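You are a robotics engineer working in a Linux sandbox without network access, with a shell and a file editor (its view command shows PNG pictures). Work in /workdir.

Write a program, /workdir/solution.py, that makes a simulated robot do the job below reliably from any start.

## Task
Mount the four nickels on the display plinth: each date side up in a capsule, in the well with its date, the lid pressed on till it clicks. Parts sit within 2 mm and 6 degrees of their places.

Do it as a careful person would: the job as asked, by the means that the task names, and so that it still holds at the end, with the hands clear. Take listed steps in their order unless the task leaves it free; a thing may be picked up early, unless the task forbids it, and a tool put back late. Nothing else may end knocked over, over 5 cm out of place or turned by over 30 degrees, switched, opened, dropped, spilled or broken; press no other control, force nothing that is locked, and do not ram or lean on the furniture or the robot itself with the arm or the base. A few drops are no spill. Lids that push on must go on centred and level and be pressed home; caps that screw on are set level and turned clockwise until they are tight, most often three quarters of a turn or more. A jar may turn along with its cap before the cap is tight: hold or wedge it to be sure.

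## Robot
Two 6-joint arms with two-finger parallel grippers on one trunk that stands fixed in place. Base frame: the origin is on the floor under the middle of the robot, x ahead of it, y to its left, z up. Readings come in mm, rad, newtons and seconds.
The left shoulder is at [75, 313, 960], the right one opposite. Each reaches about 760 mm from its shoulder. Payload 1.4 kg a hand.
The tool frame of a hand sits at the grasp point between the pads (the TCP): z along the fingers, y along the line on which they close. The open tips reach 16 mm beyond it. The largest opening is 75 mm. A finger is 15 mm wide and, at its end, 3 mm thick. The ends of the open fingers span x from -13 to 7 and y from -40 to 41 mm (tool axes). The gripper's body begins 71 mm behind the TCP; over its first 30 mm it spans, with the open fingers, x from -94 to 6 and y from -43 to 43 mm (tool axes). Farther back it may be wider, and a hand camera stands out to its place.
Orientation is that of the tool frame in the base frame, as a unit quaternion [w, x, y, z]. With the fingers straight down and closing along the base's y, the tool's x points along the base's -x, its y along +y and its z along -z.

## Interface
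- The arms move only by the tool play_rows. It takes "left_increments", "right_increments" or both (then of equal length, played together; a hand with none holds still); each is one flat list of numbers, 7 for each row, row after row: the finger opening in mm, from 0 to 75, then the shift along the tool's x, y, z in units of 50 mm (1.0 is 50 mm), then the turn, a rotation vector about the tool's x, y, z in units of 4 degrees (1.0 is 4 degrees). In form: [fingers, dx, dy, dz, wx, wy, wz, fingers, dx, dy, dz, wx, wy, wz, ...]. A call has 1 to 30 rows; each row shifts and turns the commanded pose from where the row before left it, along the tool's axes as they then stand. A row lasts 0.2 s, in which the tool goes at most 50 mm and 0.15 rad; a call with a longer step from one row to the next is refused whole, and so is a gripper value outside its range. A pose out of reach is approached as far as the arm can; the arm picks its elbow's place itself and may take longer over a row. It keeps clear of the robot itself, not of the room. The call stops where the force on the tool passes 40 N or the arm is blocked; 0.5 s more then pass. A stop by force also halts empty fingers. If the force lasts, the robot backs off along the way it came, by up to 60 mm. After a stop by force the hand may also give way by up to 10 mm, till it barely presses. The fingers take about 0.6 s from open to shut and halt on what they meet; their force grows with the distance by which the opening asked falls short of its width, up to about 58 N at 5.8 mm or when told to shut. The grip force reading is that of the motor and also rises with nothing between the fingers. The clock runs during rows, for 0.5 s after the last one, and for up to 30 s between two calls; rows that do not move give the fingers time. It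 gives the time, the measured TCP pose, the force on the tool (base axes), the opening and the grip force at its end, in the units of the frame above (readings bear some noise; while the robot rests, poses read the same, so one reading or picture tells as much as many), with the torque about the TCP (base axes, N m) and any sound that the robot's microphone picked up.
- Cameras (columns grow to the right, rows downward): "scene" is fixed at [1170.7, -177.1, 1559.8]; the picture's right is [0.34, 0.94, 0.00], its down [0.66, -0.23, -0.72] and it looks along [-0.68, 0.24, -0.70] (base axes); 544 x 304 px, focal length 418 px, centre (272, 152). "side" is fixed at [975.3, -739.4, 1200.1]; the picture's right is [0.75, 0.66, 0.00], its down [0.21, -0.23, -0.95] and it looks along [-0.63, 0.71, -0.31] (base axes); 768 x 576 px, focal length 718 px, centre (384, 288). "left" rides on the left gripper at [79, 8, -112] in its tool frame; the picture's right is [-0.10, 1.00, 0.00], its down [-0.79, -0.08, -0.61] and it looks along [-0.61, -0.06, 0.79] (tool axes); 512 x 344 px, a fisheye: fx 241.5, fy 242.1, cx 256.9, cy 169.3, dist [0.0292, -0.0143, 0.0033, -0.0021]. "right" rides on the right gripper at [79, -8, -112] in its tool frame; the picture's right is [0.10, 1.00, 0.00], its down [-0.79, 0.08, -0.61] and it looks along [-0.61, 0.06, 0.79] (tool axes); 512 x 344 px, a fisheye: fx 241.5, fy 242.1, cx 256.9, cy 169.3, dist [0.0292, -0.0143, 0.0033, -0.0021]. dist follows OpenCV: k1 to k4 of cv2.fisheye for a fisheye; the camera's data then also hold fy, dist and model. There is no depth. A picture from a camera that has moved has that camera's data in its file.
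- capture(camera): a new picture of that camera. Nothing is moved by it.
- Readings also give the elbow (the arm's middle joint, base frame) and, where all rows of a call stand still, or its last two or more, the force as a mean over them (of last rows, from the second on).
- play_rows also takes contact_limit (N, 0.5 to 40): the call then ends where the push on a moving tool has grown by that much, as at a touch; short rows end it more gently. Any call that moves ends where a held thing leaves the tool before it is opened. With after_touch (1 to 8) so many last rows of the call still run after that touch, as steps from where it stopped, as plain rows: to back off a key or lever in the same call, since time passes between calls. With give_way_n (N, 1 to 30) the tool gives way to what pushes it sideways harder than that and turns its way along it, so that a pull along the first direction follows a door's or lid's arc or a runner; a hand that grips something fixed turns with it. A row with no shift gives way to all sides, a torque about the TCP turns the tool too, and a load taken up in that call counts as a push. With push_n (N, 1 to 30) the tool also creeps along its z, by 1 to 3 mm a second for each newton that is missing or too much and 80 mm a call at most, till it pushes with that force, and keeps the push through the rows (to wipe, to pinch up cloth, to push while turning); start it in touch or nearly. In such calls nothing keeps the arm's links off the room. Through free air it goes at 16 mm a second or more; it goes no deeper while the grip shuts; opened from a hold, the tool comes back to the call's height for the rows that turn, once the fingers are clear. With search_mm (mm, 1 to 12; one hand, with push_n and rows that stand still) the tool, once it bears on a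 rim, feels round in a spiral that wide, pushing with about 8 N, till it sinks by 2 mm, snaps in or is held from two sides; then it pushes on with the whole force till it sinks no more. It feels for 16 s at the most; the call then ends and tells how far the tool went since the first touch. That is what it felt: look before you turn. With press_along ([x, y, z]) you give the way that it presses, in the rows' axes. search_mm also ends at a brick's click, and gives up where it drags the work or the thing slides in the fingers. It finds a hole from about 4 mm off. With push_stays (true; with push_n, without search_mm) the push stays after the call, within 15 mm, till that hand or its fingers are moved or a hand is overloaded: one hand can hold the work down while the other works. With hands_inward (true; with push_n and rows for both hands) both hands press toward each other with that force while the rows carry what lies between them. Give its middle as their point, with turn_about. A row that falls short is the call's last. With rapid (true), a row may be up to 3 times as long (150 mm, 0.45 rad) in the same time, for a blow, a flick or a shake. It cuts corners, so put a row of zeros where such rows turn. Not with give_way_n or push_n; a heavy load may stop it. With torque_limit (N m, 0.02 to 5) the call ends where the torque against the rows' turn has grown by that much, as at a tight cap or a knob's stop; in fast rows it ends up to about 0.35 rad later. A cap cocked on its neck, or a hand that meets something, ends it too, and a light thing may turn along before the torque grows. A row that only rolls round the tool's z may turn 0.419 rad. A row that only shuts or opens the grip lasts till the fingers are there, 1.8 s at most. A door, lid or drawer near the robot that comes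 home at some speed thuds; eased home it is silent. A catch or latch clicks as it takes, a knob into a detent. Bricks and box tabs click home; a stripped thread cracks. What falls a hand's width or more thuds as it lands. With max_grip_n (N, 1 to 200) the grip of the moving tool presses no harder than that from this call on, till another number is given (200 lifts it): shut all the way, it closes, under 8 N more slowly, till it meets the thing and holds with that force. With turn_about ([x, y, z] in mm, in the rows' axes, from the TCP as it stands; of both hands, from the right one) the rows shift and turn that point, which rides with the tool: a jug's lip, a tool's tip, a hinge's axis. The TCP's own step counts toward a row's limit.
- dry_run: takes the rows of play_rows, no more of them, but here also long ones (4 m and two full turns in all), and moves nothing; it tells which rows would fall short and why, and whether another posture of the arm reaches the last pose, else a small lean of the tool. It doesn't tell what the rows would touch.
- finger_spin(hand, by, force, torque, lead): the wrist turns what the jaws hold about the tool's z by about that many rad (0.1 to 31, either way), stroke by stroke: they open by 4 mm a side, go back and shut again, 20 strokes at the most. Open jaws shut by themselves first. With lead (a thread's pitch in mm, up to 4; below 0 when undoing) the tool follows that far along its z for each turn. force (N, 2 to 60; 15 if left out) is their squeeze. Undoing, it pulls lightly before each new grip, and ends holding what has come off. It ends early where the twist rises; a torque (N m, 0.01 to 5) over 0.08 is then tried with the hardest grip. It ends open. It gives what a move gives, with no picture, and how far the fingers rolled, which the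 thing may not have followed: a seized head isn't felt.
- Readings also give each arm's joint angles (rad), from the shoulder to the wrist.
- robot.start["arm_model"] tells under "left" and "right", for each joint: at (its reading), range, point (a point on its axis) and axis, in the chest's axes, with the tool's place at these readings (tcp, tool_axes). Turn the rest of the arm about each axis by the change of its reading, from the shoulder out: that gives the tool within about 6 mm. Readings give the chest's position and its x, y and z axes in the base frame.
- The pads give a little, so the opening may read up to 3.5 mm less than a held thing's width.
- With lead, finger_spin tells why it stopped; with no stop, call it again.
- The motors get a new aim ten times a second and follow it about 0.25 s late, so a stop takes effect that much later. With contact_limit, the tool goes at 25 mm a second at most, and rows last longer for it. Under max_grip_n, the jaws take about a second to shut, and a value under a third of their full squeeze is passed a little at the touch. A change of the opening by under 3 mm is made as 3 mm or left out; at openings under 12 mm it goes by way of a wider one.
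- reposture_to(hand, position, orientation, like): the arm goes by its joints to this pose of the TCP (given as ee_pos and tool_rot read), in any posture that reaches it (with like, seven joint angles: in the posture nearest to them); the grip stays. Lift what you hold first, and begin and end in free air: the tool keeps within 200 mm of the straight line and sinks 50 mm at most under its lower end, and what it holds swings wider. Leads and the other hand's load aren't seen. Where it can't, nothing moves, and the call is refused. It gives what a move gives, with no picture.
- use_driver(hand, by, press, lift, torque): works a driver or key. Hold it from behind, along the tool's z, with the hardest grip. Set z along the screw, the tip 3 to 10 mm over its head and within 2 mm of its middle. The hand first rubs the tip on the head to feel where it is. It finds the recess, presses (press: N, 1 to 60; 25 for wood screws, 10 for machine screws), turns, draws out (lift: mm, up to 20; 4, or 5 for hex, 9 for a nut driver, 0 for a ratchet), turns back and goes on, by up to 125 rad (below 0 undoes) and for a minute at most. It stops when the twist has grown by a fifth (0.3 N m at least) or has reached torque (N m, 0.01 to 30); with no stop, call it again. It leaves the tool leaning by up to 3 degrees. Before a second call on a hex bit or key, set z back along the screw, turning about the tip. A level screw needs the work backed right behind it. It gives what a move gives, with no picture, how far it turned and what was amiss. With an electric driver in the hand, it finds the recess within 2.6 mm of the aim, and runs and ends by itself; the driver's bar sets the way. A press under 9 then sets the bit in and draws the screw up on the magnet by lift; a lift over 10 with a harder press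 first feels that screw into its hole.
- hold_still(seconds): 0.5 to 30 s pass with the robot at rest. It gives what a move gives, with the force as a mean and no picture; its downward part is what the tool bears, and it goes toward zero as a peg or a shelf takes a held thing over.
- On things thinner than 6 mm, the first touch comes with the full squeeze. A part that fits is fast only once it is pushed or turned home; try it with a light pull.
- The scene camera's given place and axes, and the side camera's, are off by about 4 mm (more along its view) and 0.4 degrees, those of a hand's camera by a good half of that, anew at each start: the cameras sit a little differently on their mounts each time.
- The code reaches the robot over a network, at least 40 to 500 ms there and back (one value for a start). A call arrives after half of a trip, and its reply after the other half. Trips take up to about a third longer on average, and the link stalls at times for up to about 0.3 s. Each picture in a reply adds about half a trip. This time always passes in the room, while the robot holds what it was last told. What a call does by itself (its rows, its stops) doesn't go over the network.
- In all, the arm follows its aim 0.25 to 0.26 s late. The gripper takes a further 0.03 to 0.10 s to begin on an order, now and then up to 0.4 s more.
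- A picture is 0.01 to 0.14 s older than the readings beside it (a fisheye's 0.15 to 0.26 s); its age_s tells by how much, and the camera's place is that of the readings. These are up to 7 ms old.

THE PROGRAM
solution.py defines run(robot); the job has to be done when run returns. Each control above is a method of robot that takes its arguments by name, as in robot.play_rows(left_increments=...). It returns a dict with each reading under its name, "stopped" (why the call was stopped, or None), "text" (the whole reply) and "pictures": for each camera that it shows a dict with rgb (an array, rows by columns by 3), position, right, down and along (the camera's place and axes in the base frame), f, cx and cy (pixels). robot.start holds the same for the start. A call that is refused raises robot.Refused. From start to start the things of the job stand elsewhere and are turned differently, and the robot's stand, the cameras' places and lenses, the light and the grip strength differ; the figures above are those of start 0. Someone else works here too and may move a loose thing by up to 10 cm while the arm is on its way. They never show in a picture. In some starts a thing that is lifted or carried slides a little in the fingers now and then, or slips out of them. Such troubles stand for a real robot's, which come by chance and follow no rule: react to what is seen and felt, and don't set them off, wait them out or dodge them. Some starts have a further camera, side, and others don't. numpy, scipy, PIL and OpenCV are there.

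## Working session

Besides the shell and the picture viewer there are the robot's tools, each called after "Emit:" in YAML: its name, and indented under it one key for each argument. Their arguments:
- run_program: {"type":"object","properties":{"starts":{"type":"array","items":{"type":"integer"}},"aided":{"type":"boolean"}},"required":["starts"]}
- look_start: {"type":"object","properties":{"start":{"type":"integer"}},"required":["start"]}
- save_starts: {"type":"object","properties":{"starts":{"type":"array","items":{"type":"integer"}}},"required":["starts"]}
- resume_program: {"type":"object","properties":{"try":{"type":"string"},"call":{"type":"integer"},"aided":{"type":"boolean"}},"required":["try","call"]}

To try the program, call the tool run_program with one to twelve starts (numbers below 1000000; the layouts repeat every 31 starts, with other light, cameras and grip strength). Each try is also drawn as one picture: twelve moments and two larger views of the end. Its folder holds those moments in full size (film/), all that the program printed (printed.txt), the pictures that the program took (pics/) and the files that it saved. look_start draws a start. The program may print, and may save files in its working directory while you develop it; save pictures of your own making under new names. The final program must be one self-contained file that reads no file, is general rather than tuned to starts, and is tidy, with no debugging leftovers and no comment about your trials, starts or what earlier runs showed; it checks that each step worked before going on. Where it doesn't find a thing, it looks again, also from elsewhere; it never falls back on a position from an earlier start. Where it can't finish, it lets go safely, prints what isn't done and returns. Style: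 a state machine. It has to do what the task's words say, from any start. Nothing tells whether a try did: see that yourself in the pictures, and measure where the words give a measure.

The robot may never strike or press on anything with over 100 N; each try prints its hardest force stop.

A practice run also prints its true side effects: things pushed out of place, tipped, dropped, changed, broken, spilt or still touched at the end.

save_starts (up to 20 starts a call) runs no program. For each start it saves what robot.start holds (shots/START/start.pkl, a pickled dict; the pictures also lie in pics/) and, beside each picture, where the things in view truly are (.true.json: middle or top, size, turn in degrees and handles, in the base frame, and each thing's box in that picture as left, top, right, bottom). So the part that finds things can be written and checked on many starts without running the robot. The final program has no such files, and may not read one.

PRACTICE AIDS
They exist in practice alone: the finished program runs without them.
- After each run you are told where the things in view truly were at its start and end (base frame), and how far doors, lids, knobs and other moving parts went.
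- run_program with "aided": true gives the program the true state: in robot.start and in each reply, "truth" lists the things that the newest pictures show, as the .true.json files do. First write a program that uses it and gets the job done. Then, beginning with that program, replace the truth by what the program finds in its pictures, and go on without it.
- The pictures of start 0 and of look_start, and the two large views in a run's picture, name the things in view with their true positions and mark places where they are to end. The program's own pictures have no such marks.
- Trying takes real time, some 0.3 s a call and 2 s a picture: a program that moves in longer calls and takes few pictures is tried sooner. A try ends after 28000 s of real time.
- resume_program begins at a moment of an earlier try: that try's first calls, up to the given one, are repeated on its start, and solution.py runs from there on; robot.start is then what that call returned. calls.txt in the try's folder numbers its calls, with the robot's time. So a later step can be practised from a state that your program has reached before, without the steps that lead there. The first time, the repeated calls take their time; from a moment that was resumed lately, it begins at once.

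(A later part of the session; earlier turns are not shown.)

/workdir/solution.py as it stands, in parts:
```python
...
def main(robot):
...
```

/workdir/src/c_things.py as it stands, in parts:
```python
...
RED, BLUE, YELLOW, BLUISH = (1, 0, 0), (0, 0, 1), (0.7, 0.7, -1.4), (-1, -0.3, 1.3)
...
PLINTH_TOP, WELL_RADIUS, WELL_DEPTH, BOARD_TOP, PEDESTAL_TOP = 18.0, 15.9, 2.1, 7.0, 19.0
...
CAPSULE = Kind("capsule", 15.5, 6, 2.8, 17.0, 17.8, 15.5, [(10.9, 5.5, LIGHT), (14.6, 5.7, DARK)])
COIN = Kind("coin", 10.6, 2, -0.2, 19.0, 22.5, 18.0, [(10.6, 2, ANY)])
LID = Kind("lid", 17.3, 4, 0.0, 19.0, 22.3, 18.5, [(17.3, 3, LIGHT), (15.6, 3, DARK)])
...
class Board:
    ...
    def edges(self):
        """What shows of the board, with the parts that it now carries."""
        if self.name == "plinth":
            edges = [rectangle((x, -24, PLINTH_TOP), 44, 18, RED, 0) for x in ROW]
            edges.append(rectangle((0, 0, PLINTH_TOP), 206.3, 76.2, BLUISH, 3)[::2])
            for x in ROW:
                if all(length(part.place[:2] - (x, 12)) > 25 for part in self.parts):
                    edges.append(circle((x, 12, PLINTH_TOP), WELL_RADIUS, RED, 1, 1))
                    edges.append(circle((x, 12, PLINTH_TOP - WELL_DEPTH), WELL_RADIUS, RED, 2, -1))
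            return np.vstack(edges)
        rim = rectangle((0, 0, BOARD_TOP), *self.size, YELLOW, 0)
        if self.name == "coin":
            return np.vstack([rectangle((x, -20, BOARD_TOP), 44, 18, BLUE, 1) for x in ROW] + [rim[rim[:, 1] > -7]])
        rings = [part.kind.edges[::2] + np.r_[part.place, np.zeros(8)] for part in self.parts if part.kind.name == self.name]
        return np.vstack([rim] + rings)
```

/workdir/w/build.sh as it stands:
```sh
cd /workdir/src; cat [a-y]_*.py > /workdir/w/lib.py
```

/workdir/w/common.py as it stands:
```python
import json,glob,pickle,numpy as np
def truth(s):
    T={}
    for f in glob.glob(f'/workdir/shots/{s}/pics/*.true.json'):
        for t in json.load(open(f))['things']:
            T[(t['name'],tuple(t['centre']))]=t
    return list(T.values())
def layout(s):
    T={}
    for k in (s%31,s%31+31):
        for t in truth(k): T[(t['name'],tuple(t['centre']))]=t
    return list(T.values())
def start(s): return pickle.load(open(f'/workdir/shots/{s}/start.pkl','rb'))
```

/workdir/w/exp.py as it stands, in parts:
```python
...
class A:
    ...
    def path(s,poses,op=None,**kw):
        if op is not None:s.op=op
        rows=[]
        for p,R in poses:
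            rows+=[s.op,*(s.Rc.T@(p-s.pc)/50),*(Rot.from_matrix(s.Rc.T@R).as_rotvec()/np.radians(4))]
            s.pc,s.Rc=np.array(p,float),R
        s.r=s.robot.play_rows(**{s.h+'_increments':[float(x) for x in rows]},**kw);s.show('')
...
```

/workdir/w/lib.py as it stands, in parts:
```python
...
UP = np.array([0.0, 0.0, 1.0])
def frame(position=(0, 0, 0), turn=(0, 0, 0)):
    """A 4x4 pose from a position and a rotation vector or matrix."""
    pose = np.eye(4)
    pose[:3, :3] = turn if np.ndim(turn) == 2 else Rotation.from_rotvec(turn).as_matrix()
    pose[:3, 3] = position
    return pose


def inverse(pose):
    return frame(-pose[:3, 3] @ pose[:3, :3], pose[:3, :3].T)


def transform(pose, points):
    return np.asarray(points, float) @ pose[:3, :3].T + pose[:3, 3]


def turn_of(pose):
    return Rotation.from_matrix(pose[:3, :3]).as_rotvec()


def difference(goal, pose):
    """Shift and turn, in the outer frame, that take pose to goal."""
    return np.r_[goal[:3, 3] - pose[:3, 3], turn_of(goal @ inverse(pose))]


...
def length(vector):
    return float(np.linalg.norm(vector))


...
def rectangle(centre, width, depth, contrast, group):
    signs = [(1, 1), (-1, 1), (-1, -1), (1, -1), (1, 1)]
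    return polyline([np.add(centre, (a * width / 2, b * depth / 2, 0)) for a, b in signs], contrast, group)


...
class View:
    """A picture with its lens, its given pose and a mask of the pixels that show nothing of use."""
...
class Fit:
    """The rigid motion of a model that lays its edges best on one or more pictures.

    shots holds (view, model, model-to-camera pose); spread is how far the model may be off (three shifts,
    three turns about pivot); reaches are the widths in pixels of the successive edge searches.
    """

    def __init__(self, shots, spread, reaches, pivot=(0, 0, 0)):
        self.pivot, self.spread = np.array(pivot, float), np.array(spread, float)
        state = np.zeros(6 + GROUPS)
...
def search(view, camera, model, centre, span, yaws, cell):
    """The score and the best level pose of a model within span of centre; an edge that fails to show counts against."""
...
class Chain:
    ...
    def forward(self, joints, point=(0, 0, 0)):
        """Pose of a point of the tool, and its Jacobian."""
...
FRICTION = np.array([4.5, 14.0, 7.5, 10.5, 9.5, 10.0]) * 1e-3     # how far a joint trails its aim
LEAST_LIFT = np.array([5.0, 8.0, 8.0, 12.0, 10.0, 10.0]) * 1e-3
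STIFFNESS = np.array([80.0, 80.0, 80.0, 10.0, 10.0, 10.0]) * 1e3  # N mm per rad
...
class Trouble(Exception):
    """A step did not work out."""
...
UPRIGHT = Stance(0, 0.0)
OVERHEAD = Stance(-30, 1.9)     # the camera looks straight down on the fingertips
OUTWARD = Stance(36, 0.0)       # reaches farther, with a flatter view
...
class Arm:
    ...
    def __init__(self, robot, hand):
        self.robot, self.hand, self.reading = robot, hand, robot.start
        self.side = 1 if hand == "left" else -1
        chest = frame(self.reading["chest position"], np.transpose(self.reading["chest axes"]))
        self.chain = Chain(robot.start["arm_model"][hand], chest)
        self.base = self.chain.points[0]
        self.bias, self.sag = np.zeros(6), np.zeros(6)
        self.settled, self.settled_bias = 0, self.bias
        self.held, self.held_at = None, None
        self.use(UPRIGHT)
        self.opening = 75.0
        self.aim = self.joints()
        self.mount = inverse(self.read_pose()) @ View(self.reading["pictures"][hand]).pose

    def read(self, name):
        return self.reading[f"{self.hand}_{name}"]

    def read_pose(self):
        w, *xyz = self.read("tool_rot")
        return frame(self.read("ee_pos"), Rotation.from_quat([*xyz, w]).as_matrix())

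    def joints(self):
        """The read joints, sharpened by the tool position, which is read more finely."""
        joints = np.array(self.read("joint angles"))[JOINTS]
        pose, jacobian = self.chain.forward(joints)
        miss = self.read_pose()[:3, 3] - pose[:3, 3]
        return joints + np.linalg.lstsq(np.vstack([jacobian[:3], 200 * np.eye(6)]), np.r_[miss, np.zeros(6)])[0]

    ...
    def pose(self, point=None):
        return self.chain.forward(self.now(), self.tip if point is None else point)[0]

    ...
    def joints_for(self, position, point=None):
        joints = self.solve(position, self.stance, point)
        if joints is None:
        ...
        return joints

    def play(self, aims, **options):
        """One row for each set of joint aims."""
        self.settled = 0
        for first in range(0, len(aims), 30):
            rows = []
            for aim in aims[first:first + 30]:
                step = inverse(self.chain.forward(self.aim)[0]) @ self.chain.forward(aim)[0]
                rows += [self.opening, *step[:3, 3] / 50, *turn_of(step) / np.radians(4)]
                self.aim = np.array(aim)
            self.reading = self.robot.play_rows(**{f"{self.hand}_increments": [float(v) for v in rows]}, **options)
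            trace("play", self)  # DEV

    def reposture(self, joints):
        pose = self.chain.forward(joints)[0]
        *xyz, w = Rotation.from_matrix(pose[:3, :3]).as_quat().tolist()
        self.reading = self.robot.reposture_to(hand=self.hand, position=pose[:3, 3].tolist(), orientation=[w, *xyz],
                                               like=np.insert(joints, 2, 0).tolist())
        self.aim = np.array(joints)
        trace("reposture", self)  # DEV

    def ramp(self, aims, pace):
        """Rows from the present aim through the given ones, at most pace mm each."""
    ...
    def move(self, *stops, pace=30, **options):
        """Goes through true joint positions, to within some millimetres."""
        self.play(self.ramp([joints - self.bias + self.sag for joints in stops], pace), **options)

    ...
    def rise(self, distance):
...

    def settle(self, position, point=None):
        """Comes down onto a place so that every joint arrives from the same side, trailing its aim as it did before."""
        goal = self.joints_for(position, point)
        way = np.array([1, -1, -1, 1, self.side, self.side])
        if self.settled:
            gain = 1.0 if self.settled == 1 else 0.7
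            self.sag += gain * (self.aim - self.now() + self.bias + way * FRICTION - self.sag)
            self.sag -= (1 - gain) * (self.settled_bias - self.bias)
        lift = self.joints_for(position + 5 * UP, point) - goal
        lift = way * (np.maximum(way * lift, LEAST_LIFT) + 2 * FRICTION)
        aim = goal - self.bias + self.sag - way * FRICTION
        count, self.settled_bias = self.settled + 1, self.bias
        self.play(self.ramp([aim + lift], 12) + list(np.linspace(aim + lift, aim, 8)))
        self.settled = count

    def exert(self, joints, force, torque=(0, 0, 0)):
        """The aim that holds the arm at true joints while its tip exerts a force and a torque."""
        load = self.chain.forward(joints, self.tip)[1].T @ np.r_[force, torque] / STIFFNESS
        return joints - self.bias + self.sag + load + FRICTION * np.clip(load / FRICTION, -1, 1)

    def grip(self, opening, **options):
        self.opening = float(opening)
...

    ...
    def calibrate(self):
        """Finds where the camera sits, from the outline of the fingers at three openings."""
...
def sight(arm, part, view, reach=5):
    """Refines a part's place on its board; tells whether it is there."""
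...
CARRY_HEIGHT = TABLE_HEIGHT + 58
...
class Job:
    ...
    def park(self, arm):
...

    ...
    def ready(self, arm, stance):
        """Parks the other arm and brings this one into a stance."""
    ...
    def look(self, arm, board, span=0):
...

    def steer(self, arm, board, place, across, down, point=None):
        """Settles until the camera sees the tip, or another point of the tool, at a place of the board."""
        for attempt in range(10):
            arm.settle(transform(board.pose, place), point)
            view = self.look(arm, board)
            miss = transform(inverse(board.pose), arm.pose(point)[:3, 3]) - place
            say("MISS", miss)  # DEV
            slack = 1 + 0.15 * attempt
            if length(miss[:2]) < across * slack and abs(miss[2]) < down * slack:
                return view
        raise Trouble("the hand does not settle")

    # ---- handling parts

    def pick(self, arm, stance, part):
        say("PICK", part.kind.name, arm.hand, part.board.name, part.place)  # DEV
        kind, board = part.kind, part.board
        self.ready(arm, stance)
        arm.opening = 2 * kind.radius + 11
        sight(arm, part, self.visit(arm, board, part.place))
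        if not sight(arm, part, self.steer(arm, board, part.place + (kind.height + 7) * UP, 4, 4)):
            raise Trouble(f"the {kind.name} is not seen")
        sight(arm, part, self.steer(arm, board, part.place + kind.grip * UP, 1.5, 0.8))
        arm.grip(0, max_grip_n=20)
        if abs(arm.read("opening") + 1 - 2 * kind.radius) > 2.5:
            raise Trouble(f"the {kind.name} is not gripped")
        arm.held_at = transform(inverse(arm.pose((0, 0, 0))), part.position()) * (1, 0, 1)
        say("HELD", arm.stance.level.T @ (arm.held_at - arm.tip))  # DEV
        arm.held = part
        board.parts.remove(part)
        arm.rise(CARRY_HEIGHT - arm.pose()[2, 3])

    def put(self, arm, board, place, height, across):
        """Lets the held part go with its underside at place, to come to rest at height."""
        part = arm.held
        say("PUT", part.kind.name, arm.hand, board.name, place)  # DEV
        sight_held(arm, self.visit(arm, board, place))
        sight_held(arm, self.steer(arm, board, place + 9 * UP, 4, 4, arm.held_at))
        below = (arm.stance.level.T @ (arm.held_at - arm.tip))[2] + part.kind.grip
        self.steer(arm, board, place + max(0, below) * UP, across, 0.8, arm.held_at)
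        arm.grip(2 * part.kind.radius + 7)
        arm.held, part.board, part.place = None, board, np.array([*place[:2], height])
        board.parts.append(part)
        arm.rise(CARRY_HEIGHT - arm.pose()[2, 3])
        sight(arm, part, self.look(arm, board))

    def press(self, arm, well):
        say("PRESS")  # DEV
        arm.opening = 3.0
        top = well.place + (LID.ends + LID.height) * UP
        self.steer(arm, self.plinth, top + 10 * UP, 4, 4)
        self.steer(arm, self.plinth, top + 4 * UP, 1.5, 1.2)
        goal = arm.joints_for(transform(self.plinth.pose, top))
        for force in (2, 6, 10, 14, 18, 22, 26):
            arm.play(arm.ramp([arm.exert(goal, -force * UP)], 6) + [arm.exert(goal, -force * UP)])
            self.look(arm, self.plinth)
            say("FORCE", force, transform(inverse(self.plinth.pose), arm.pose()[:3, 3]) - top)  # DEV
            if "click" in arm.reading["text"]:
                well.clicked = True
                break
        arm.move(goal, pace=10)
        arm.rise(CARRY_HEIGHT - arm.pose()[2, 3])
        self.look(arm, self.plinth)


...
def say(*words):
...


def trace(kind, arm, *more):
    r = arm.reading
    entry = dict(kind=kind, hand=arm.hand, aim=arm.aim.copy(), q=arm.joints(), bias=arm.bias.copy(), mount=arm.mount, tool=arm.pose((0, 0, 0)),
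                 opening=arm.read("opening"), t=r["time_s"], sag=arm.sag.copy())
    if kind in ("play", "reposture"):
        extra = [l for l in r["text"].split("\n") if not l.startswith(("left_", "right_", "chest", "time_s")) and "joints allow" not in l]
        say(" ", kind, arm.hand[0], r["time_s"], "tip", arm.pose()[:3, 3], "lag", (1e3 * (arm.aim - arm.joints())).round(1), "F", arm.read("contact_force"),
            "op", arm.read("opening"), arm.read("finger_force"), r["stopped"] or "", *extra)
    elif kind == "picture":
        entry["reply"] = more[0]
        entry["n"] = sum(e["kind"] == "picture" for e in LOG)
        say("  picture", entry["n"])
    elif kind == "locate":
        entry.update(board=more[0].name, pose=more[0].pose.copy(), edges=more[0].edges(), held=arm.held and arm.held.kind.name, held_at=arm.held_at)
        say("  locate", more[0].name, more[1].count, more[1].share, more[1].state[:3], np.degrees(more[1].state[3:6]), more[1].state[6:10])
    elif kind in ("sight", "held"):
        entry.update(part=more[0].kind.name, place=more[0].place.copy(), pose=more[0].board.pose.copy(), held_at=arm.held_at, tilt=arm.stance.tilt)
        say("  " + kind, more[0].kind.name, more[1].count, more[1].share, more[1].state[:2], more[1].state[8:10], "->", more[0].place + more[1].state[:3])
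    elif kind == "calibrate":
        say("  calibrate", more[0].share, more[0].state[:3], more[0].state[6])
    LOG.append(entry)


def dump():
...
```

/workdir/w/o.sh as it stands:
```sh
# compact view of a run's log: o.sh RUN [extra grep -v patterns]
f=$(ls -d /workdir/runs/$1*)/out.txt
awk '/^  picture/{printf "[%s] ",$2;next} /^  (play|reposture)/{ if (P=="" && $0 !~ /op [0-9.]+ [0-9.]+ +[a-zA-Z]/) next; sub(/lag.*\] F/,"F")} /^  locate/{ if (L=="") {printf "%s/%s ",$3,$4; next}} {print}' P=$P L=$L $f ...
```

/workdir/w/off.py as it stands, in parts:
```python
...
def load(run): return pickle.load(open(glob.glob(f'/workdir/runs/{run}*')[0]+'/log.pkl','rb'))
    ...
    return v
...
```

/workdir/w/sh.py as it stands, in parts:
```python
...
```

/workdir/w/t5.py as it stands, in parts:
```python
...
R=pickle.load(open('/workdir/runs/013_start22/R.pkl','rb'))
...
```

View /workdir/w/m.png

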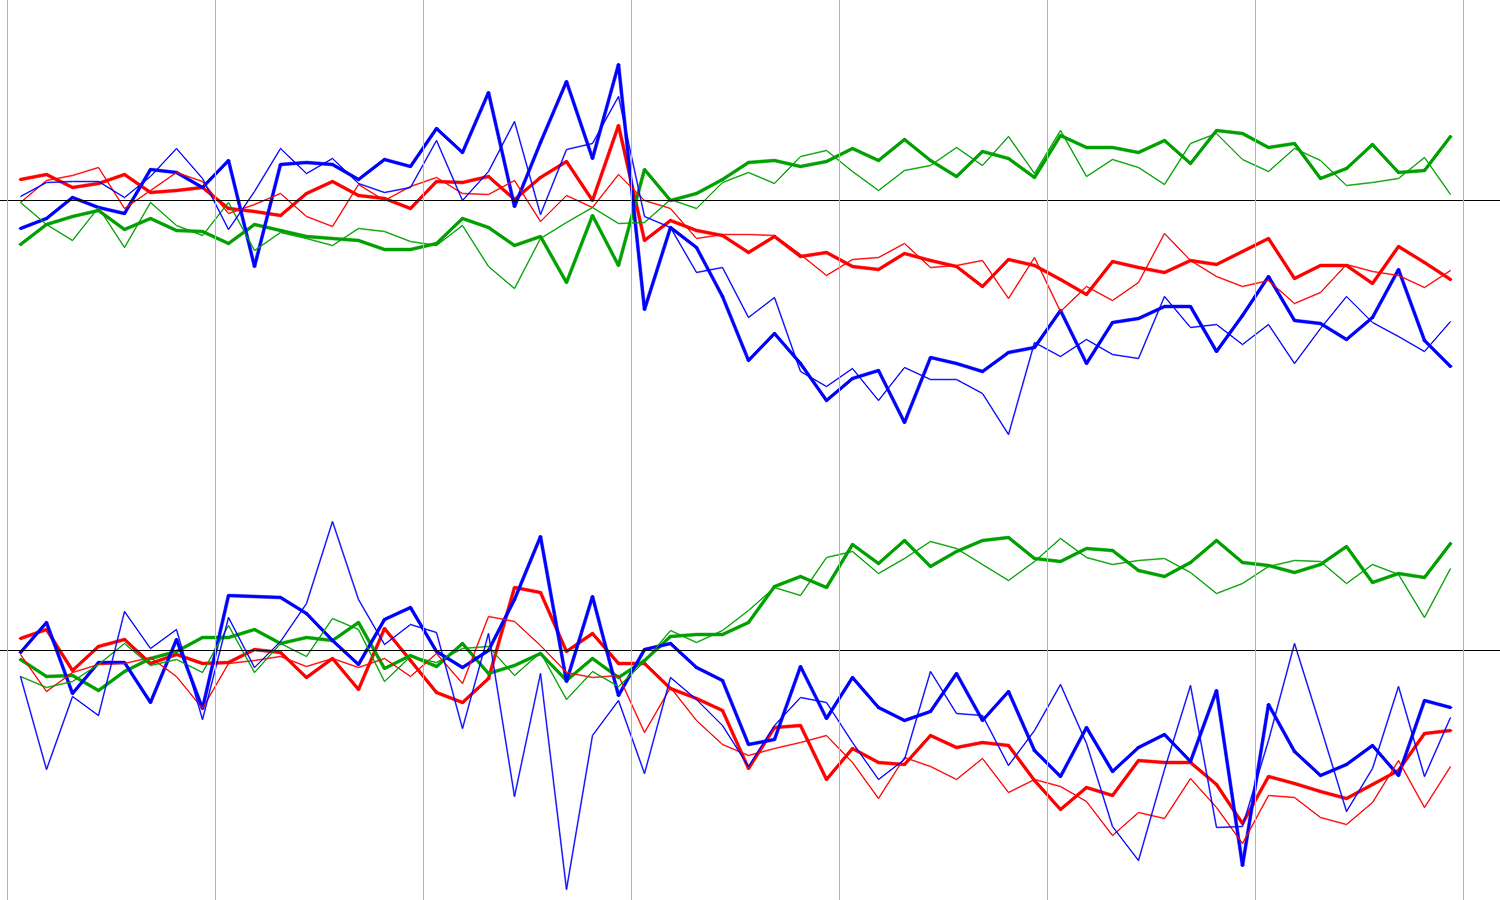

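```bash
cd /workdir; cat >> w/t5.py <<'E'
print('scan')
rows={'left':[],'right':[]}
class Rec(Fake):
    def play_rows(s,**k):
        (n,r),=k.items();rows[n.split('_')[0]].append(np.reshape(r,(-1,7)));return s.start
f=Rec(3);solution.main(f);T0=f.T
pickle.dump((rows,T0),open('/tmp/rows.pkl','wb'))
np.set_printoptions(precision=4);print(rows['left'][2+27+3][:5]*[0,50,50,50,4,4,4]);print(rows['right'][2+27+3][:5]*[0,50,50,50,4,4,4])
np.set_printoptions(precision=1)
for h in('left','right'):
  obs=np.vstack([R[h,k][1].mean(0) for k in('cur','big4','step','slow','ease','dith','dith2')]);print(h,'obs',(obs[4]-obs[0]))
  for qs,qr in((.05,0),(.1,0),(.2,0),(.25,0),(0,.01),(0,.1),(0,.0573)):
    T=T0[h].copy();E=T.copy();D=[]
    for call in rows[h][:65]:
        for row in call:
            d=row[1:4]*50;w=row[4:]*4
            T=T@frame(np.round(d/qs)*qs if qs else d,np.radians(np.round(w/qr)*qr if qr else w));E=E@frame(d,np.radians(w))
        D.append(difference(T,E)[:3])
    d=np.array(D)[2:65].reshape(7,9,3)[:,1:].mean(1);print(qs,qr,d[4]-d[0],d[6]-d[4])
E
python w/t5.py | sed -n '/scan/,$p'
```

```text
scan
[[ 0.      5.3288  0.3643 -9.8299 -0.4124  0.9738 -0.9245]
 [ 0.      5.4065  0.2943 -9.8006 -0.4268  0.9641 -0.9352]
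 [ 0.      0.      0.      0.      0.      0.      0.    ]
 [ 0.     -0.5768 -0.1484  1.1597  0.052  -0.1008  0.0884]
 [ 0.     -0.576  -0.1497  1.1597  0.0518 -0.101   0.0883]]
[[ 0.     -6.1994  4.018  -7.4433 -0.7148 -0.5851 -0.7903]
 [ 0.     -6.1677  4.0305 -7.4639 -0.7112 -0.5901 -0.7944]
 [ 0.     -6.1362  4.0439 -7.483  -0.7075 -0.5951 -0.7984]
 [ 0.      0.      0.      0.     -0.      0.      0.    ]
 [ 0.      0.9812 -0.6349  1.215   0.1111  0.0943  0.1259]]
left obs [-3.3  2.7 -6.8]
0.05 0 [ 1.2 -1.2  2.4] [-0.2  0.1 -0.5]
0.1 0 [-3.   2.4 -7. ] [ 1.  -0.2  1.1]
0.2 0 [-5.8  4.3 -9.6] [-0.7  0.7 -1.5]
0.25 0 [ 7.2 23.4 -8.1] [-5.8  2.6 -2.1]
0 0.01 [ 0.  0. -0.] [-0.1 -0.  -0. ]
0 0.1 [-1.4  1.2  0.2] [ 0.6 -0.1 -0.1]
0 0.0573 [-0.8 -0.   0.1] [ 0.5 -0.2 -0.1]
right obs [-4.1  4.6 -1.5]
0.05 0 [-0.3 -3.3 -0.8] [-0.1 -0.   0.2]
0.1 0 [-4.2  4.  -1.8] [ 1.  -0.7 -0.5]
0.2 0 [-3.   4.8 -0.9] [1.2 1.4 1.4]
0.25 0 [  7.1 -19.7  -8.1] [-4.2 -2.5  1.5]
0 0.01 [ 0.1  0.1 -0. ] [-0.1 -0.1  0. ]
0 0.1 [ 0.4 -0.6  0.3] [ 0.   0.5 -0.2]
0 0.0573 [-0.7 -0.5  0.2] [ 0.5  0.3 -0.1]
```

```bash
cd /workdir; cat > w/t6.py <<'E'
from off import *
from common import start
rows,T0=pickle.load(open('/tmp/rows.pkl','rb'))
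np.set_printoptions(precision=1)
J=Job(type('R',(),{'start':start(22)}))
for arm in J.arms:
  h=arm.hand;obs=0
  for s in(22,1):
    L=[e for e in load(f'013_start{s}') if e['kind']=='play' and e['hand']==h][:65]
    obs=obs+np.array([difference(arm.chain.forward(e['q'])[0],arm.chain.forward(e['aim'])[0])[3:] for e in L])[2:].reshape(7,9,3)[:,1:].mean(1)*500
  print(h,'obs\n',(obs-obs[0]).T)
  for qr in(np.degrees(.001),.1):
    T=T0[h].copy();E=T.copy();D=[]
    for call in rows[h][:65]:
        for row in call:
            d=row[1:4]*50;w=row[4:]*4
            T=T@frame(np.round(d,1),np.radians(np.round(w/qr)*qr));E=E@frame(d,np.radians(w))
        D.append(difference(T,E)[3:])
    d=np.array(D)[2:65].reshape(7,9,3)[:,1:].mean(1)*1e3;print(qr,'\n',(d-d[0]).T)
E
cd w; python t6.py
```

```text
left obs
 [[  0.    1.   -2.    4.9   6.4  10.7   8.5]
 [  0.    2.4   1.3  -0.6  -0.4  22.1  26.2]
 [  0.    0.2  -0.3  -3.9  -8.  -10.3 -10.1]]
0.057295779513082325 
 [[  0.  -14.2 -15.2   0.8   3.1 -19.7 -34.4]
 [  0.    0.    0.8  41.4  68.7  53.5  46.9]
 [  0.   -5.2  -9.  -45.9 -70.1 -85.8 -87.8]]
0.1 
 [[  0.  -23.4 -17.6  24.2  47.   55.6  77.9]
 [  0.   -2.    2.1  27.8  33.4   9.2   9.5]
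 [  0.   12.5  17.1  13.6  15.7  27.8   5. ]]
right obs
 [[ 0.   2.6 -0.3  3.5  5.3 -1.9 -2. ]
 [ 0.  -3.5 -3.5 -2.6 -5.6 11.  11.8]
 [ 0.   1.9 -0.2  2.2  5.6 -8.6 -9.7]]
0.057295779513082325 
 [[  0.   12.7  10.8 -20.5 -46.4 -55.4 -55.3]
 [  0.   -3.   -3.6  32.3  56.1  53.4  30.1]
 [  0.   -0.2   2.6  16.5  21.5  15.9  10.3]]
0.1 
 [[  0.   -6.9  -3.5 -17.7 -33.2 -20.3 -13.6]
 [  0.  -14.3 -13.2  -7.2   2.9  22.4  31.5]
 [  0.   14.   10.2  59.9  75.   81.1  84.5]]
```

```bash
cd /workdir; python - <<'E'
s=open('src/e_arm.py').read()
a=s.index('    def play(');b=s.index('    def reposture(')
s=s[:a]+'''    def play(self, aims, **options):
        """One row for each set of joint aims. Rows are rounded as the robot rounds them, so that no error adds up."""
        for first in range(0, len(aims), 30):
            rows = []
            for self.aim in aims[first:first + 30]:
                step = inverse(self.command) @ self.chain.forward(self.aim)[0]
                shift, turn = step[:3, 3].round(1), np.degrees(turn_of(step)).round(2)
                self.command = self.command @ frame(shift, np.radians(turn))
                rows += [self.opening, *shift / 50, *turn / 4]
            self.reading = self.robot.play_rows(**{f"{self.hand}_increments": [float(v) for v in rows]}, **options)
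            trace("play", self)  # DEV

'''+s[b:]
s=s.replace('''        self.aim = np.array(joints)
        trace("reposture"''','''        self.aim, self.command = np.array(joints), pose
        trace("reposture"''')
s=s.replace('''        self.aim = self.joints()
''','''        self.aim, self.command = self.joints(), self.read_pose()
''')
s=s.replace('''        self.bias, self.sag = np.zeros(6), np.zeros(6)
        self.settled, self.settled_bias = 0, self.bias
''','''        self.bias, self.trim = np.zeros(6), np.zeros(3)
''')
s=s.replace("joints - self.bias + self.sag for","joints - self.bias for").replace("joints - self.bias + self.sag + load","joints - self.bias + load")
a=s.index('    def settle(');b=s.index('    def exert(')
s=s[:a]+'''    def settle(self, position, point=None):
        """Comes straight down onto a place, after a small detour that makes every joint arrive from the same side."""
        way = np.array([1, -1, -1, 1, self.side, self.side])
        above, goal = (self.joints_for(position + self.trim + rise * UP, point) - self.bias - way * FRICTION for rise in (5, 0))
        detour = above + way * (2 * FRICTION + DETOUR)
        self.play(self.ramp([detour], 12) + [*np.linspace(detour, above, 4), *np.linspace(above, goal, 5)[1:], goal])

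'''+s[b:]
s=s.replace("LEAST_LIFT = np.array([5.0, 8.0, 8.0, 12.0, 10.0, 10.0]) * 1e-3","DETOUR = np.array([5.0, 2.0, 6.0, 6.0, 10.0, 10.0]) * 1e-3")
open('src/e_arm.py','w').write(s)
s=open('src/y_dev.py').read().replace(", sag=arm.sag.copy()",", trim=arm.trim.copy()");open('src/y_dev.py','w').write(s)
E
sh w/build.sh
cat > solution.py <<'E'
import sys; sys.path.insert(0,'/workdir/w')
from lib import *
import traceback
rad=np.radians
def run(robot):
    try: main(robot)
    except Exception: say(traceback.format_exc());print(traceback.format_exc()[-600:])
    finally: dump()
def main(robot):
    J=Job(robot);a,b=J.arms
    rng=np.random.default_rng(0);R={}
    for arm,st,pos in((a,OVERHEAD,(490,80,860.)),(b,OUTWARD,(640,-120,860.)),(b,UPRIGHT,(520,-60,860.))):
        if J.active is not arm: arm.reposture(arm.joints_for(np.array([300,300*arm.side,950.])))
        J.ready(arm,st);pos=np.array(pos);arm.move(arm.joints_for(pos));arm.grip(30)
        for name,amp in(('same',0),('rand',1.5)):
            lag=[];miss=[]
            for i in range(11):
                p=pos+rng.uniform(-amp,amp,3);arm.settle(p);lag.append(1e3*(arm.aim-arm.joints()));miss.append(arm.pose()[:3,3]-p)
            lag=np.array(lag)[1:];miss=np.array(miss)[1:]
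            say('RES',arm.hand,name,'lag',lag.mean(0).round(1),'sd',lag.std(0).round(1),'tip',miss.mean(0).round(1),'sd',miss.std(0))
        def rep(n): say('RES   ',n,(1e3*(arm.aim-arm.joints())).round(1),arm.pose()[:3,3]-pos)
        for k in range(2):
            arm.settle(pos);rep('settled')
            if k:
                arm.play([arm.aim]*5);rep('hold');arm.play([arm.aim]*15);rep('hold')
            arm.grip(38);rep('open');arm.grip(30);rep('close')
E
```

```text
(no output)
```

Emit:
run_program:
  starts: [22]

```text
start 22: the program ran to its end; ended at 217 s after 74 calls; force stops 0; side effects: none; picture: runs/014_start22/film.png
truly, at the start (base frame, mm): display plinth middle [464.0, 5.0, 769.0], turned -101.0 degrees; coin capsule middle [381.0, 225.0, 780.0], turned -77.0 degrees; old nickel middle [325.0, 48.0, 780.0], turned -125.0 degrees; coin capsule middle [394.0, 170.0, 780.0], turned -77.0 degrees; dark war nickel middle [317.0, -52.0, 780.0], turned -100.0 degrees; coin capsule middle [440.0, 238.0, 780.0], turned -77.0 degrees; shiny nickel middle [329.0, 98.0, 780.0], turned -75.0 degrees; coin capsule middle [452.0, 184.0, 780.0], turned -77.0 degrees; modern nickel middle [321.0, -2.0, 780.0], turned -50.0 degrees; capsule lid middle [427.0, -179.0, 781.0], turned -88.0 degrees; capsule lid middle [429.0, -235.0, 781.0], turned -88.0 degrees; capsule lid middle [487.0, -178.0, 781.0], turned -88.0 degrees; capsule lid middle [489.0, -234.0, 781.0], turned -88.0 degrees; find board middle [311.0, 24.0, 769.0], turned -95.0 degrees; capsule board middle [417.0, 204.0, 768.0], turned -77.0 degrees; lid board middle [458.0, -206.0, 771.0], turned -88.0 degrees
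truly, at the end (base frame, mm): display plinth middle [464.0, 5.0, 769.0], turned -101.0 degrees; coin capsule middle [381.0, 225.0, 780.0], turned -77.0 degrees; old nickel middle [325.0, 48.0, 780.0], turned -125.0 degrees; coin capsule middle [394.0, 170.0, 780.0], turned -77.0 degrees; dark war nickel middle [317.0, -52.0, 780.0], turned -100.0 degrees; coin capsule middle [440.0, 238.0, 780.0], turned -77.0 degrees; shiny nickel middle [329.0, 98.0, 780.0], turned -75.0 degrees; coin capsule middle [452.0, 184.0, 780.0], turned -77.0 degrees; modern nickel middle [321.0, -2.0, 780.0], turned -50.0 degrees; capsule lid middle [427.0, -179.0, 781.0], turned -88.0 degrees; capsule lid middle [429.0, -235.0, 781.0], turned -88.0 degrees; capsule lid middle [487.0, -178.0, 781.0], turned -88.0 degrees; capsule lid middle [489.0, -234.0, 781.0], turned -88.0 degrees; lid board middle [458.0, -206.0, 771.0], turned -88.0 degrees; find board middle [311.0, 24.0, 769.0], turned -95.0 degrees; capsule board middle [417.0, 204.0, 768.0], turned -77.0 degrees
truly, parts that move: coin case lid turns from 0 (shut) to 105 (open) degrees: -0 at the start, -0 to -0 on the way, -0 at the end; scale pan slides from 0 (shut) to 3 (open) mm: 0 at the start, 0 to 0 on the way, 0 at the end; microscope power button slides from 0 (shut) to 2 (open) mm: -0 at the start, -0 to -0 on the way, -0 at the end
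Traceback (most recent call last):
  File "solution.py", line 6, in run
    try: main(robot)
         ~~~~^^^^^^^
  File "solution.py", line 14, in main
    J.ready(arm,st);pos=np.array(pos);arm.move(arm.joints_for(pos));arm.grip(30)
                                               ~~~~~~~~~~~~~~^^^^^
  File "/workdir/w/lib.py", line 417, in joints_for
    raise Trouble(f"the {self.hand} arm does not reach {position.round()}")
lib.Trouble: the right arm does not reach [520. -60. 860.]
```

```bash
cd /workdir; grep -h RES runs/014*/out.txt
```

```text
RES left same lag [ -3.5  10.   11.1 -10.9  -6.3  -6.7] sd [0.6 2.  3.5 3.8 1.5 2.2] tip [ 0.5 -0.5 -1.2] sd [0.38 0.35 0.4 ]
RES left rand lag [-3.8 11.   8.3 -7.7 -7.5 -6.7] sd [0.5 1.5 2.4 3.1 2.1 2.8] tip [ 0.5 -0.4 -1.2] sd [0.24 0.28 0.51]
RES    settled [-2.4 12.4  5.5 -5.6 -4.7 -4.1] [ 0.39 -0.04 -1.63]
RES    open [-2.6 12.2  5.4 -5.6 -4.6 -4. ] [ 0.3  -0.12 -1.72]
RES    close [-2.6 12.1  5.4 -5.5 -4.5 -4. ] [ 0.29 -0.11 -1.81]
RES    settled [-2.8 13.9 -0.2 -0.1 -6.4 -7.9] [ 0.07  0.42 -2.07]
RES    hold [-3.  13.3 -0.2 -0.7 -6.8 -8.1] [-0.09  0.48 -2.32]
RES    hold [-2.8 13.2 -1.  -0.5 -6.8 -8. ] [-0.25  0.7  -2.61]
RES    open [-2.8 12.9 -1.  -0.3 -4.7 -1. ] [-0.24  0.23 -2.97]
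RES    close [-2.8 12.1 -0.8 -1.9 -4.5 -1.9] [-0.56  0.5  -3.38]
RES right same lag [-3.3 12.1  7.8 -9.5  6.6  6.4] sd [0.6 3.6 7.3 4.8 2.9 1.3] tip [ 0.4 -1.  -0.9] sd [0.64 0.47 1.05]
RES right rand lag [-3.4 15.8  1.6 -5.4  5.6  6.5] sd [1.  3.7 6.3 5.2 2.8 1.7] tip [ 0.3 -1.2 -0.5] sd [0.36 0.59 1.1 ]
RES    settled [-4.  18.3 -9.8  3.7  7.6  7.9] [-0.14 -0.61 -2.18]
RES    open [-4.4 13.  -4.   0.6  2.7  2.9] [ 0.05 -0.98 -3.57]
RES    close [-4.1  9.1  0.9 -3.5  2.7  2.9] [-0.07 -1.18 -4.5 ]
RES    settled [-4.2 11.8  8.5 -8.3  4.7  7.9] [ 0.79 -0.76 -0.72]
RES    hold [-4.2 12.2  7.  -7.8  4.7  7.9] [ 0.61 -0.79 -0.94]
RES    hold [-3.8 11.5  6.1 -6.5  4.6  7. ] [ 0.7  -1.03 -1.51]
RES    open [-3.6  7.6 11.3 -9.8  4.5  8. ] [ 0.8  -1.18 -2.33]
RES    close [-3.5  8.9  6.7 -4.5  4.5  7. ] [ 1.08 -1.08 -2.63]
```

```bash
cd /workdir; python - <<'E'
s=open('src/e_arm.py').read()
s=s.replace('''*np.linspace(above, goal, 5)[1:], goal])''','''*np.linspace(above, goal, 5)[1:],
                                             goal, goal, goal + way * FRICTION])''')
s=s.replace('''after a small detour that makes every joint arrive from the same side."""''','''after a small detour that makes every joint arrive from the same side.

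        The last row takes back the lead over the friction, under which the arm would creep on.
        """''')
open('src/e_arm.py','w').write(s)
s=open('src/c_things.py').read()
s=s.replace('''            edges.append(rectangle((0, 0, PLINTH_TOP), 206.3, 76.2, BLUISH, 3)[::2])
''','''            top = rectangle((0, 0, PLINTH_TOP), 206.3, 76.2, BLUISH, 3)[::2]
            edges.append(top[top[:, 1] > -37])
''')
open('src/c_things.py','w').write(s)
s=open('src/g_job.py').read()
a=s.index('    def steer(');b=s.index('    # ---- handling parts')
s=s[:a]+'''    def steer(self, arm, board, place, across, heights, point=None):
        """Settles until the camera sees the tip, or another point of the tool, near enough to a place of the board."""
        def near():
            miss[:] = arm.pose(point)[:3, 3] - transform(board.pose, place)
            say("MISS", miss @ board.pose[:3, :3])  # DEV
            return length(miss[:2]) < across + slack and heights[0] - slack < miss[2] < heights[1] + slack

        miss = np.zeros(3)
        for slack in np.arange(14) * 0.05:
            arm.settle(transform(board.pose, place), point)
            view = self.look(arm, board) if near() else None
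            found = view is not None and near()
            arm.trim -= (0.5 if slack else 0.8) * miss * (1, 1, not heights[0] < miss[2] < heights[1] or across > 3)
            if found:
                return view
        raise Trouble("the hand does not settle")

'''+s[b:]
s=s.replace("* UP, 4, 4)","* UP, 4, (-4, 4))").replace("* UP, 4, 4, arm","* UP, 4, (-4, 4), arm").replace("1.5, 0.8))","1.5, (-0.8, 0.6)))").replace("across, 0.8, arm","across, (-1.5, 1.0), arm").replace("1.5, 1.2)","1.0, (-1.5, 1.5))")
s=s.replace('''        arm.rise(CARRY_HEIGHT - arm.pose()[2, 3])
        sight(arm, part, self.look(arm, board))''','''        sight(arm, part, self.look(arm, board))
        arm.rise(CARRY_HEIGHT - arm.pose()[2, 3])
        sight(arm, part, self.look(arm, board))''')
open('src/g_job.py','w').write(s)
E
sh w/build.sh
cat > solution.py <<'E'
import sys; sys.path.insert(0,'/workdir/w')
from lib import *
import traceback
rad=np.radians
def run(robot):
    try: main(robot)
    except Exception: say(traceback.format_exc());print(traceback.format_exc()[-600:])
    finally: dump()
def main(robot):
    J=Job(robot);a,b=J.arms;P=J.plinth
    v=View(robot.start['pictures']['scene'])
    for B in J.boards.values():B.pose=search(v,v.pose,B.edges(),(520,0,760),450,rad(np.arange(0,360,4)),3.5)[1]
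    for arm in(a,b):
        arm.reposture(arm.joints_for(np.array([300,300*arm.side,950.])));arm.calibrate()
    def truth(w):
        t=robot.capture(camera=J.active.hand)['truth'];t=t['things'] if isinstance(t,dict) else t
        p=[x for x in t if x['name']=='display plinth'][0];T=frame((*p['centre'][:2],760),rad(p['yaw'])*UP)
        say('TRUTH',[(x['name'],(transform(inverse(T),x['centre'])-w.place).round(1).tolist(),x.get('tilt')) for x in t if length((transform(inverse(T),x['centre'])-w.place)[:2])<20])
    rng=np.random.default_rng(int(abs(P.pose[0,3])))
    def off(d): t=rng.uniform(0,6.28);o=d*np.array([np.cos(t),np.sin(t),0]);say('OFFSET',d,o);return o
    for w,d in zip(J.wells,(1.2,1.8,2.5,3.2)):
        c=J.boards['capsule'].parts[0];J.pick(a,OVERHEAD,c);J.put(a,P,w.place+off(d)+18.5*UP,CAPSULE.ends,.5);truth(w)
        if length((c.place-w.place)[:2])>.6:
            J.pick(a,OVERHEAD,c);J.put(a,P,w.place+CAPSULE.released*UP,CAPSULE.ends,.5);truth(w)
    for w,d in zip(J.wells,(1,1.7,2.4,3.2)):
        c=J.boards['coin'].parts[0];J.pick(a,OVERHEAD,c);J.put(a,P,w.place+off(d)+COIN.released*UP,COIN.ends,.5);truth(w)
    for w,d in zip(J.wells,(0,1,1.8,2.6)):
        c=J.boards['lid'].parts[0];J.pick(b,OVERHEAD,c);J.put(b,P,w.place+off(d)+LID.released*UP,LID.ends,.5);truth(w)
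        J.press(b,w);truth(w)
    J.park(b)
E
```

```text
(no output)
```

Emit:
run_program:
  starts: [22]
  aided: true

```text
start 22: the program ran to its end; ended at 286 s after 146 calls; force stops 0; side effects: none; picture: runs/015_start22/film.png
truly, at the start (base frame, mm): display plinth middle [464.0, 5.0, 769.0], turned -101.0 degrees; coin capsule middle [381.0, 225.0, 780.0], turned -77.0 degrees; old nickel middle [325.0, 48.0, 780.0], turned -125.0 degrees; coin capsule middle [394.0, 170.0, 780.0], turned -77.0 degrees; dark war nickel middle [317.0, -52.0, 780.0], turned -100.0 degrees; coin capsule middle [440.0, 238.0, 780.0], turned -77.0 degrees; shiny nickel middle [329.0, 98.0, 780.0], turned -75.0 degrees; coin capsule middle [452.0, 184.0, 780.0], turned -77.0 degrees; modern nickel middle [321.0, -2.0, 780.0], turned -50.0 degrees; capsule lid middle [427.0, -179.0, 781.0], turned -88.0 degrees; capsule lid middle [429.0, -235.0, 781.0], turned -88.0 degrees; capsule lid middle [487.0, -178.0, 781.0], turned -88.0 degrees; capsule lid middle [489.0, -234.0, 781.0], turned -88.0 degrees; find board middle [311.0, 24.0, 769.0], turned -95.0 degrees; capsule board middle [417.0, 204.0, 768.0], turned -77.0 degrees; lid board middle [458.0, -206.0, 771.0], turned -88.0 degrees
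truly, at the end (base frame, mm): display plinth middle [464.0, 5.0, 769.0], turned -101.0 degrees; coin capsule middle [490.0, 76.0, 778.0], turned -81.0 degrees; old nickel middle [325.0, 48.0, 780.0], turned -125.0 degrees; coin capsule middle [471.0, -22.0, 778.0], turned -83.0 degrees; dark war nickel middle [317.0, -52.0, 780.0], turned -100.0 degrees; coin capsule middle [480.0, 28.0, 778.0], turned -96.0 degrees; shiny nickel middle [329.0, 98.0, 780.0], turned -75.0 degrees; coin capsule middle [462.0, -71.0, 778.0], turned -94.0 degrees; modern nickel middle [321.0, -2.0, 780.0], turned -50.0 degrees; capsule lid middle [427.0, -179.0, 781.0], turned -88.0 degrees; capsule lid middle [429.0, -235.0, 781.0], turned -88.0 degrees; capsule lid middle [487.0, -178.0, 781.0], turned -88.0 degrees; capsule lid middle [489.0, -234.0, 781.0], turned -88.0 degrees; lid board middle [458.0, -206.0, 771.0], turned -88.0 degrees; find board middle [311.0, 24.0, 769.0], turned -95.0 degrees; scale tare button middle [728.0, -158.0, 775.0], slid to -0.0 (shut 0.0, open 2.0)
truly, parts that move: coin case lid turns from 0 (shut) to 105 (open) degrees: -0 at the start, -0 to -0 on the way, -0 at the end; scale power button slides from 0 (shut) to 2 (open) mm: -0 at the start, -0 to -0 on the way, -0 at the end; scale tare button slides from 0 (shut) to 2 (open) mm: -0 at the start, -0 to -0 on the way, -0 at the end
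Traceback (most recent call last):
  File "solution.py", line 6, in run
    try: main(robot)
         ~~~~^^^^^^^
  File "solution.py", line 24, in main
    J.pick(a,OVERHEAD,c);J.put(a,P,w.place+CAPSULE.released*UP,CAPSULE.ends,.5);truth(w)
    ~~~~~~^^^^^^^^^^^^^^
  File "/workdir/w/lib.py", line 665, in pick
    raise Trouble(f"the {kind.name} is not gripped")
lib.Trouble: the capsule is not gripped
```

```bash
cd /workdir; sh w/o.sh 015 | cut -c1-170 | awk '/^MISS/{last=$0;n++;next} {if(n){printf "(%d) ",n;n=0};print}' | grep -v "^  held\|^  sight.*capsule.*17.  \]" | head -150
```

```text
[0] [1] [2]   calibrate 0.58 [-0.18  1.3   0.57] -0.19
[3] [4] [5]   calibrate 0.88 [ 3.06 -1.11 -2.55] -0.07
PICK capsule left capsule [-28. -30.  17.]
[6] 291/0.93   sight capsule 95 0.99 [0.01 0.04] [ 0.07 -0.28] -> [-27.99 -29.96  17.  ]
(1) [7] 277/0.93 MISS [ 0.55  0.   -1.67]
(1) [8] 271/0.9 MISS [ 0.19 -1.05 -0.29]
HELD [-1.51  0.   -2.1 ]
OFFSET 1.2 [1.19 0.14 0.  ]
PUT capsule left plinth [-73.81  12.14  18.5 ]
[9] 202/1.0   held capsule 83 1.0 [-0.18  0.32] [ 0.03 -0.21] -> [-28.15 -29.6   17.  ]
(1) [10] 215/1.0 MISS [2.12 1.27 0.62]
(2) [11] 224/1.0 MISS [-0.75 -0.25  0.69]
(4) [12] 226/1.0 MISS [ 1.24  0.02 -0.41]
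(2) [13] 221/1.0 MISS [-1.58  0.5   0.26]
(1) [14] 222/1.0 MISS [ 0.37  0.11 -0.32]
[15] 207/1.0   sight capsule 96 1.0 [-0.8   0.06] [ 0.01 -0.29] -> [-74.61  12.2   15.5 ]
[16] 212/1.0   sight capsule 96 1.0 [-0.01  0.03] [ 0.04 -0.34] -> [-74.63  12.23  15.5 ]
TRUTH [('coin capsule', [0.3, -0.0, 18.0], 0)]
PICK capsule left capsule [-28.  30.  17.]
[17] 169/0.98   sight capsule 96 1.0 [-0.01 -0.02] [ 0.09 -0.33] -> [-28.01  29.98  17.  ]
(1) [18] 127/0.98 MISS [-0.85  0.14 -0.6 ]
(3) [19] 122/0.98 MISS [-0.04 -0.14  0.1 ]
HELD [-0.17  0.   -2.93]
OFFSET 1.8 [ 0.86 -1.58  0.  ]
PUT capsule left plinth [-24.14  10.42  18.5 ]
[20] 187/1.0   held capsule 82 0.99 [0.13 0.32] [ 0.05 -0.24] -> [-27.82  30.33  17.  ]
(1) [21] 206/1.0 MISS [1.82 0.6  0.71]
(2) [22] 206/0.99 MISS [-0.39  0.56  0.43]
(3) [23] 207/1.0 MISS [0.06 0.65 0.91]
[24] 198/1.0   sight capsule 96 1.0 [-0.95  1.23] [-0.03 -0.31] -> [-25.09  11.65  15.5 ]
[25] 198/1.0   sight capsule 96 1.0 [-0.11  0.03] [-0.   -0.33] -> [-25.19  11.69  15.5 ]
TRUTH [('coin capsule', [-0.6, -0.7, 18.0], 0)]
PICK capsule left capsule [ 28. -30.  17.]
[26] 255/1.0   sight capsule 96 1.0 [-0.03  0.05] [ 0.06 -0.32] -> [ 27.97 -29.95  17.  ]
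(1) [27] 239/0.98 MISS [-1.57  0.69 -2.04]
(1) [28] 242/0.99 MISS [ 0.51 -0.97  0.45]
HELD [-1.32  0.   -3.14]
OFFSET 2.5 [-1.32 -2.12  0.  ]
PUT capsule left plinth [23.68  9.88 18.5 ]
[29] 200/1.0   held capsule 80 1.0 [-1.    0.23] [ 0.04 -0.2 ] -> [ 26.96 -29.74  17.  ]
(1) [30] 219/1.0 MISS [ 3.07  0.71 -0.21]
(3) [31] 216/1.0 MISS [0.05 0.01 0.81]
[32] 213/1.0   sight capsule 96 1.0 [0.69 0.24] [ 0.13 -0.21] -> [24.37 10.12 15.5 ]
[33] 218/1.0   sight capsule 90 1.0 [-0.08  0.02] [ 0.13 -0.26] -> [24.29 10.14 15.5 ]
TRUTH [('coin capsule', [-0.4, -2.1, 20.0], 6)]
PICK capsule left plinth [24.29 10.14 15.5 ]
[34] 212/1.0   sight capsule 96 1.0 [ 0.05 -0.05] [ 0.12 -0.29] -> [24.34 10.09 15.5 ]
(1) [35] 207/1.0 MISS [-0.07  1.43  0.69]
  sight capsule 96 1.0 [ 0.08 -0.03] [ 0.15 -0.2 ] -> [24.42 10.06 15.5 ]
(3) [36] 208/0.99 MISS [-0.95 -0.06 -0.21]
  sight capsule 96 1.0 [-0.01  0.03] [ 0.14 -0.17] -> [24.4  10.09 15.5 ]
HELD [ 0.92  0.   -3.2 ]
PUT capsule left plinth [25.  12.  17.8]
[37] 214/1.0   held capsule 82 1.0 [-0.02  0.17] [ 0.15 -0.14] -> [24.38 10.26 15.5 ]
(1) [38] 209/1.0 MISS [ 0.16 -1.2  -1.82]
(3) [39] 208/0.99 MISS [ 0.07 -0.3  -0.39]
[40] 200/0.98   sight capsule 96 1.0 [ 0.24 -0.41] [-0.02 -0.27] -> [25.24 11.59 15.5 ]
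[41] 211/1.0   sight capsule 96 1.0 [-0.07 -0.01] [ 0.01 -0.31] -> [25.17 11.57 15.5 ]
TRUTH [('coin capsule', [0.2, 0.0, 18.0], 0)]
PICK capsule left capsule [28. 30. 17.]
[42] 183/0.98   sight capsule 96 1.0 [ 0.01 -0.05] [ 0.07 -0.31] -> [28.01 29.95 17.  ]
(1) [43] 172/0.99 MISS [-0.27  0.63 -0.09]
(2) [44] 168/0.99 MISS [-1.3   0.26 -0.53]
HELD [ 0.2   0.   -2.33]
OFFSET 3.2 [-3.2  -0.17  0.  ]
PUT capsule left plinth [71.8  11.83 18.5 ]
[45] 217/0.99   held capsule 80 0.98 [0.61 0.21] [ 0.06 -0.16] -> [28.59 30.13 17.  ]
(1) [46] 220/1.0 MISS [ 2.72 -1.05  0.37]
(4) [47] 219/1.0 MISS [-0.2   0.5   0.83]
[48] 219/0.99   sight capsule 95 0.99 [0.22 0.37] [ 0.04 -0.19] -> [72.02 12.2  15.5 ]
[49] 223/1.0   sight capsule 89 0.99 [-0.22 -0.01] [ 0.03 -0.24] -> [71.8  12.19 15.5 ]
TRUTH [('coin capsule', [-3.2, 0.9, 20.0], 6)]
PICK capsule left plinth [71.8  12.19 15.5 ]
[50] 225/1.0   sight capsule 96 1.0 [ 0.05 -0.03] [ 0.05 -0.25] -> [71.84 12.16 15.5 ]
(1) [51] 218/0.99 MISS [0.5  1.66 0.78]
  sight capsule 94 0.98 [ 0.17 -0.05] [ 0.02 -0.22] -> [72.01 12.11 15.5 ]
(2) [52] 222/0.99 MISS [ 1.15 -0.03  0.23]
  sight capsule 94 0.98 [-0.1   0.08] [ 0.06 -0.16] -> [71.91 12.19 15.5 ]
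Traceback (most recent call last):
  File "solution.py", line 6, in run
    try: main(robot)
         ~~~~^^^^^^^
  File "solution.py", line 24, in main
    J.pick(a,OVERHEAD,c);J.put(a,P,w.place+CAPSULE.released*UP,CAPSULE.ends,.5);truth(w)
    ~~~~~~^^^^^^^^^^^^^^
  File "/workdir/w/lib.py", line 665, in pick
    raise Trouble(f"the {kind.name} is not gripped")
lib.Trouble: the capsule is not gripped
```

```bash
cd /workdir; grep -n "play" runs/015*/out.txt | tail -4 | cut -c1-260; grep -h "op 2[0-9]\|op 3[01]" runs/015*/out.txt | sed 's/.*op/op/' | awk '{print $2,$3}' | tr '\n' ';' | cut -c1-600; python w/sh.py 015 mid 2 4 14 15 32 33 48 49 52 36
```

```text
312:  play l 274.9 tip [466.24 -70.6  789.36] lag [ 0.2 -1.3  3.1 -0.1  2.5  5.1] F [0.6, -1.8, 0.5] op 42.2 0.0 
318:  play l 278.8 tip [461.96 -68.3  777.71] lag [-0.8  3.7 -8.9  0.7  2.9  1.5] F [-1.5, 5.5, 0.4] op 42.2 0.1 
320:  play l 282.3 tip [465.   -69.98 778.53] lag [-1.  -0.5  1.  -5.6 -1.1  0.5] F [-1.6, 5.2, -0.5] op 42.2 0.1 
326:  play l 285.8 tip [466.06 -71.94 780.04] lag [-1.3 -0.7  4.9 -1.6 -3.9 -1.5] F [-2.1, 4.4, -0.2] op 0.0 18.3 
20.2 0.0;30.1 18.2;30.1 17.7;30.1 18.1;30.1 17.6;30.1 17.4;30.1 18.0;30.1 17.7;30.1 17.6;30.1 17.2;30.1 17.6;30.1 17.1;30.1 17.3;30.1 17.9;30.1 17.5;30.1 17.5;30.1 16.9;30.1 17.2;30.1 17.5;30.1 17.1;30.1 17.0;30.1 16.6;30.1 17.6;29.1 18.9;29.1 18.5;29.1 18.6;29.1 19.3;29.1 18.7;29.1 19.2;29.1 19.3;29.8 16.4;29.8 16.5;29.8 16.5;29.8 16.3;29.8 16.1;29.8 16.6;29.8 16.3;30.4 18.5;30.4 17.7;30.4 17.9;30.4 17.8;30.4 18.0;30.4 18.5;30.4 17.7;30.4 17.8;
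```

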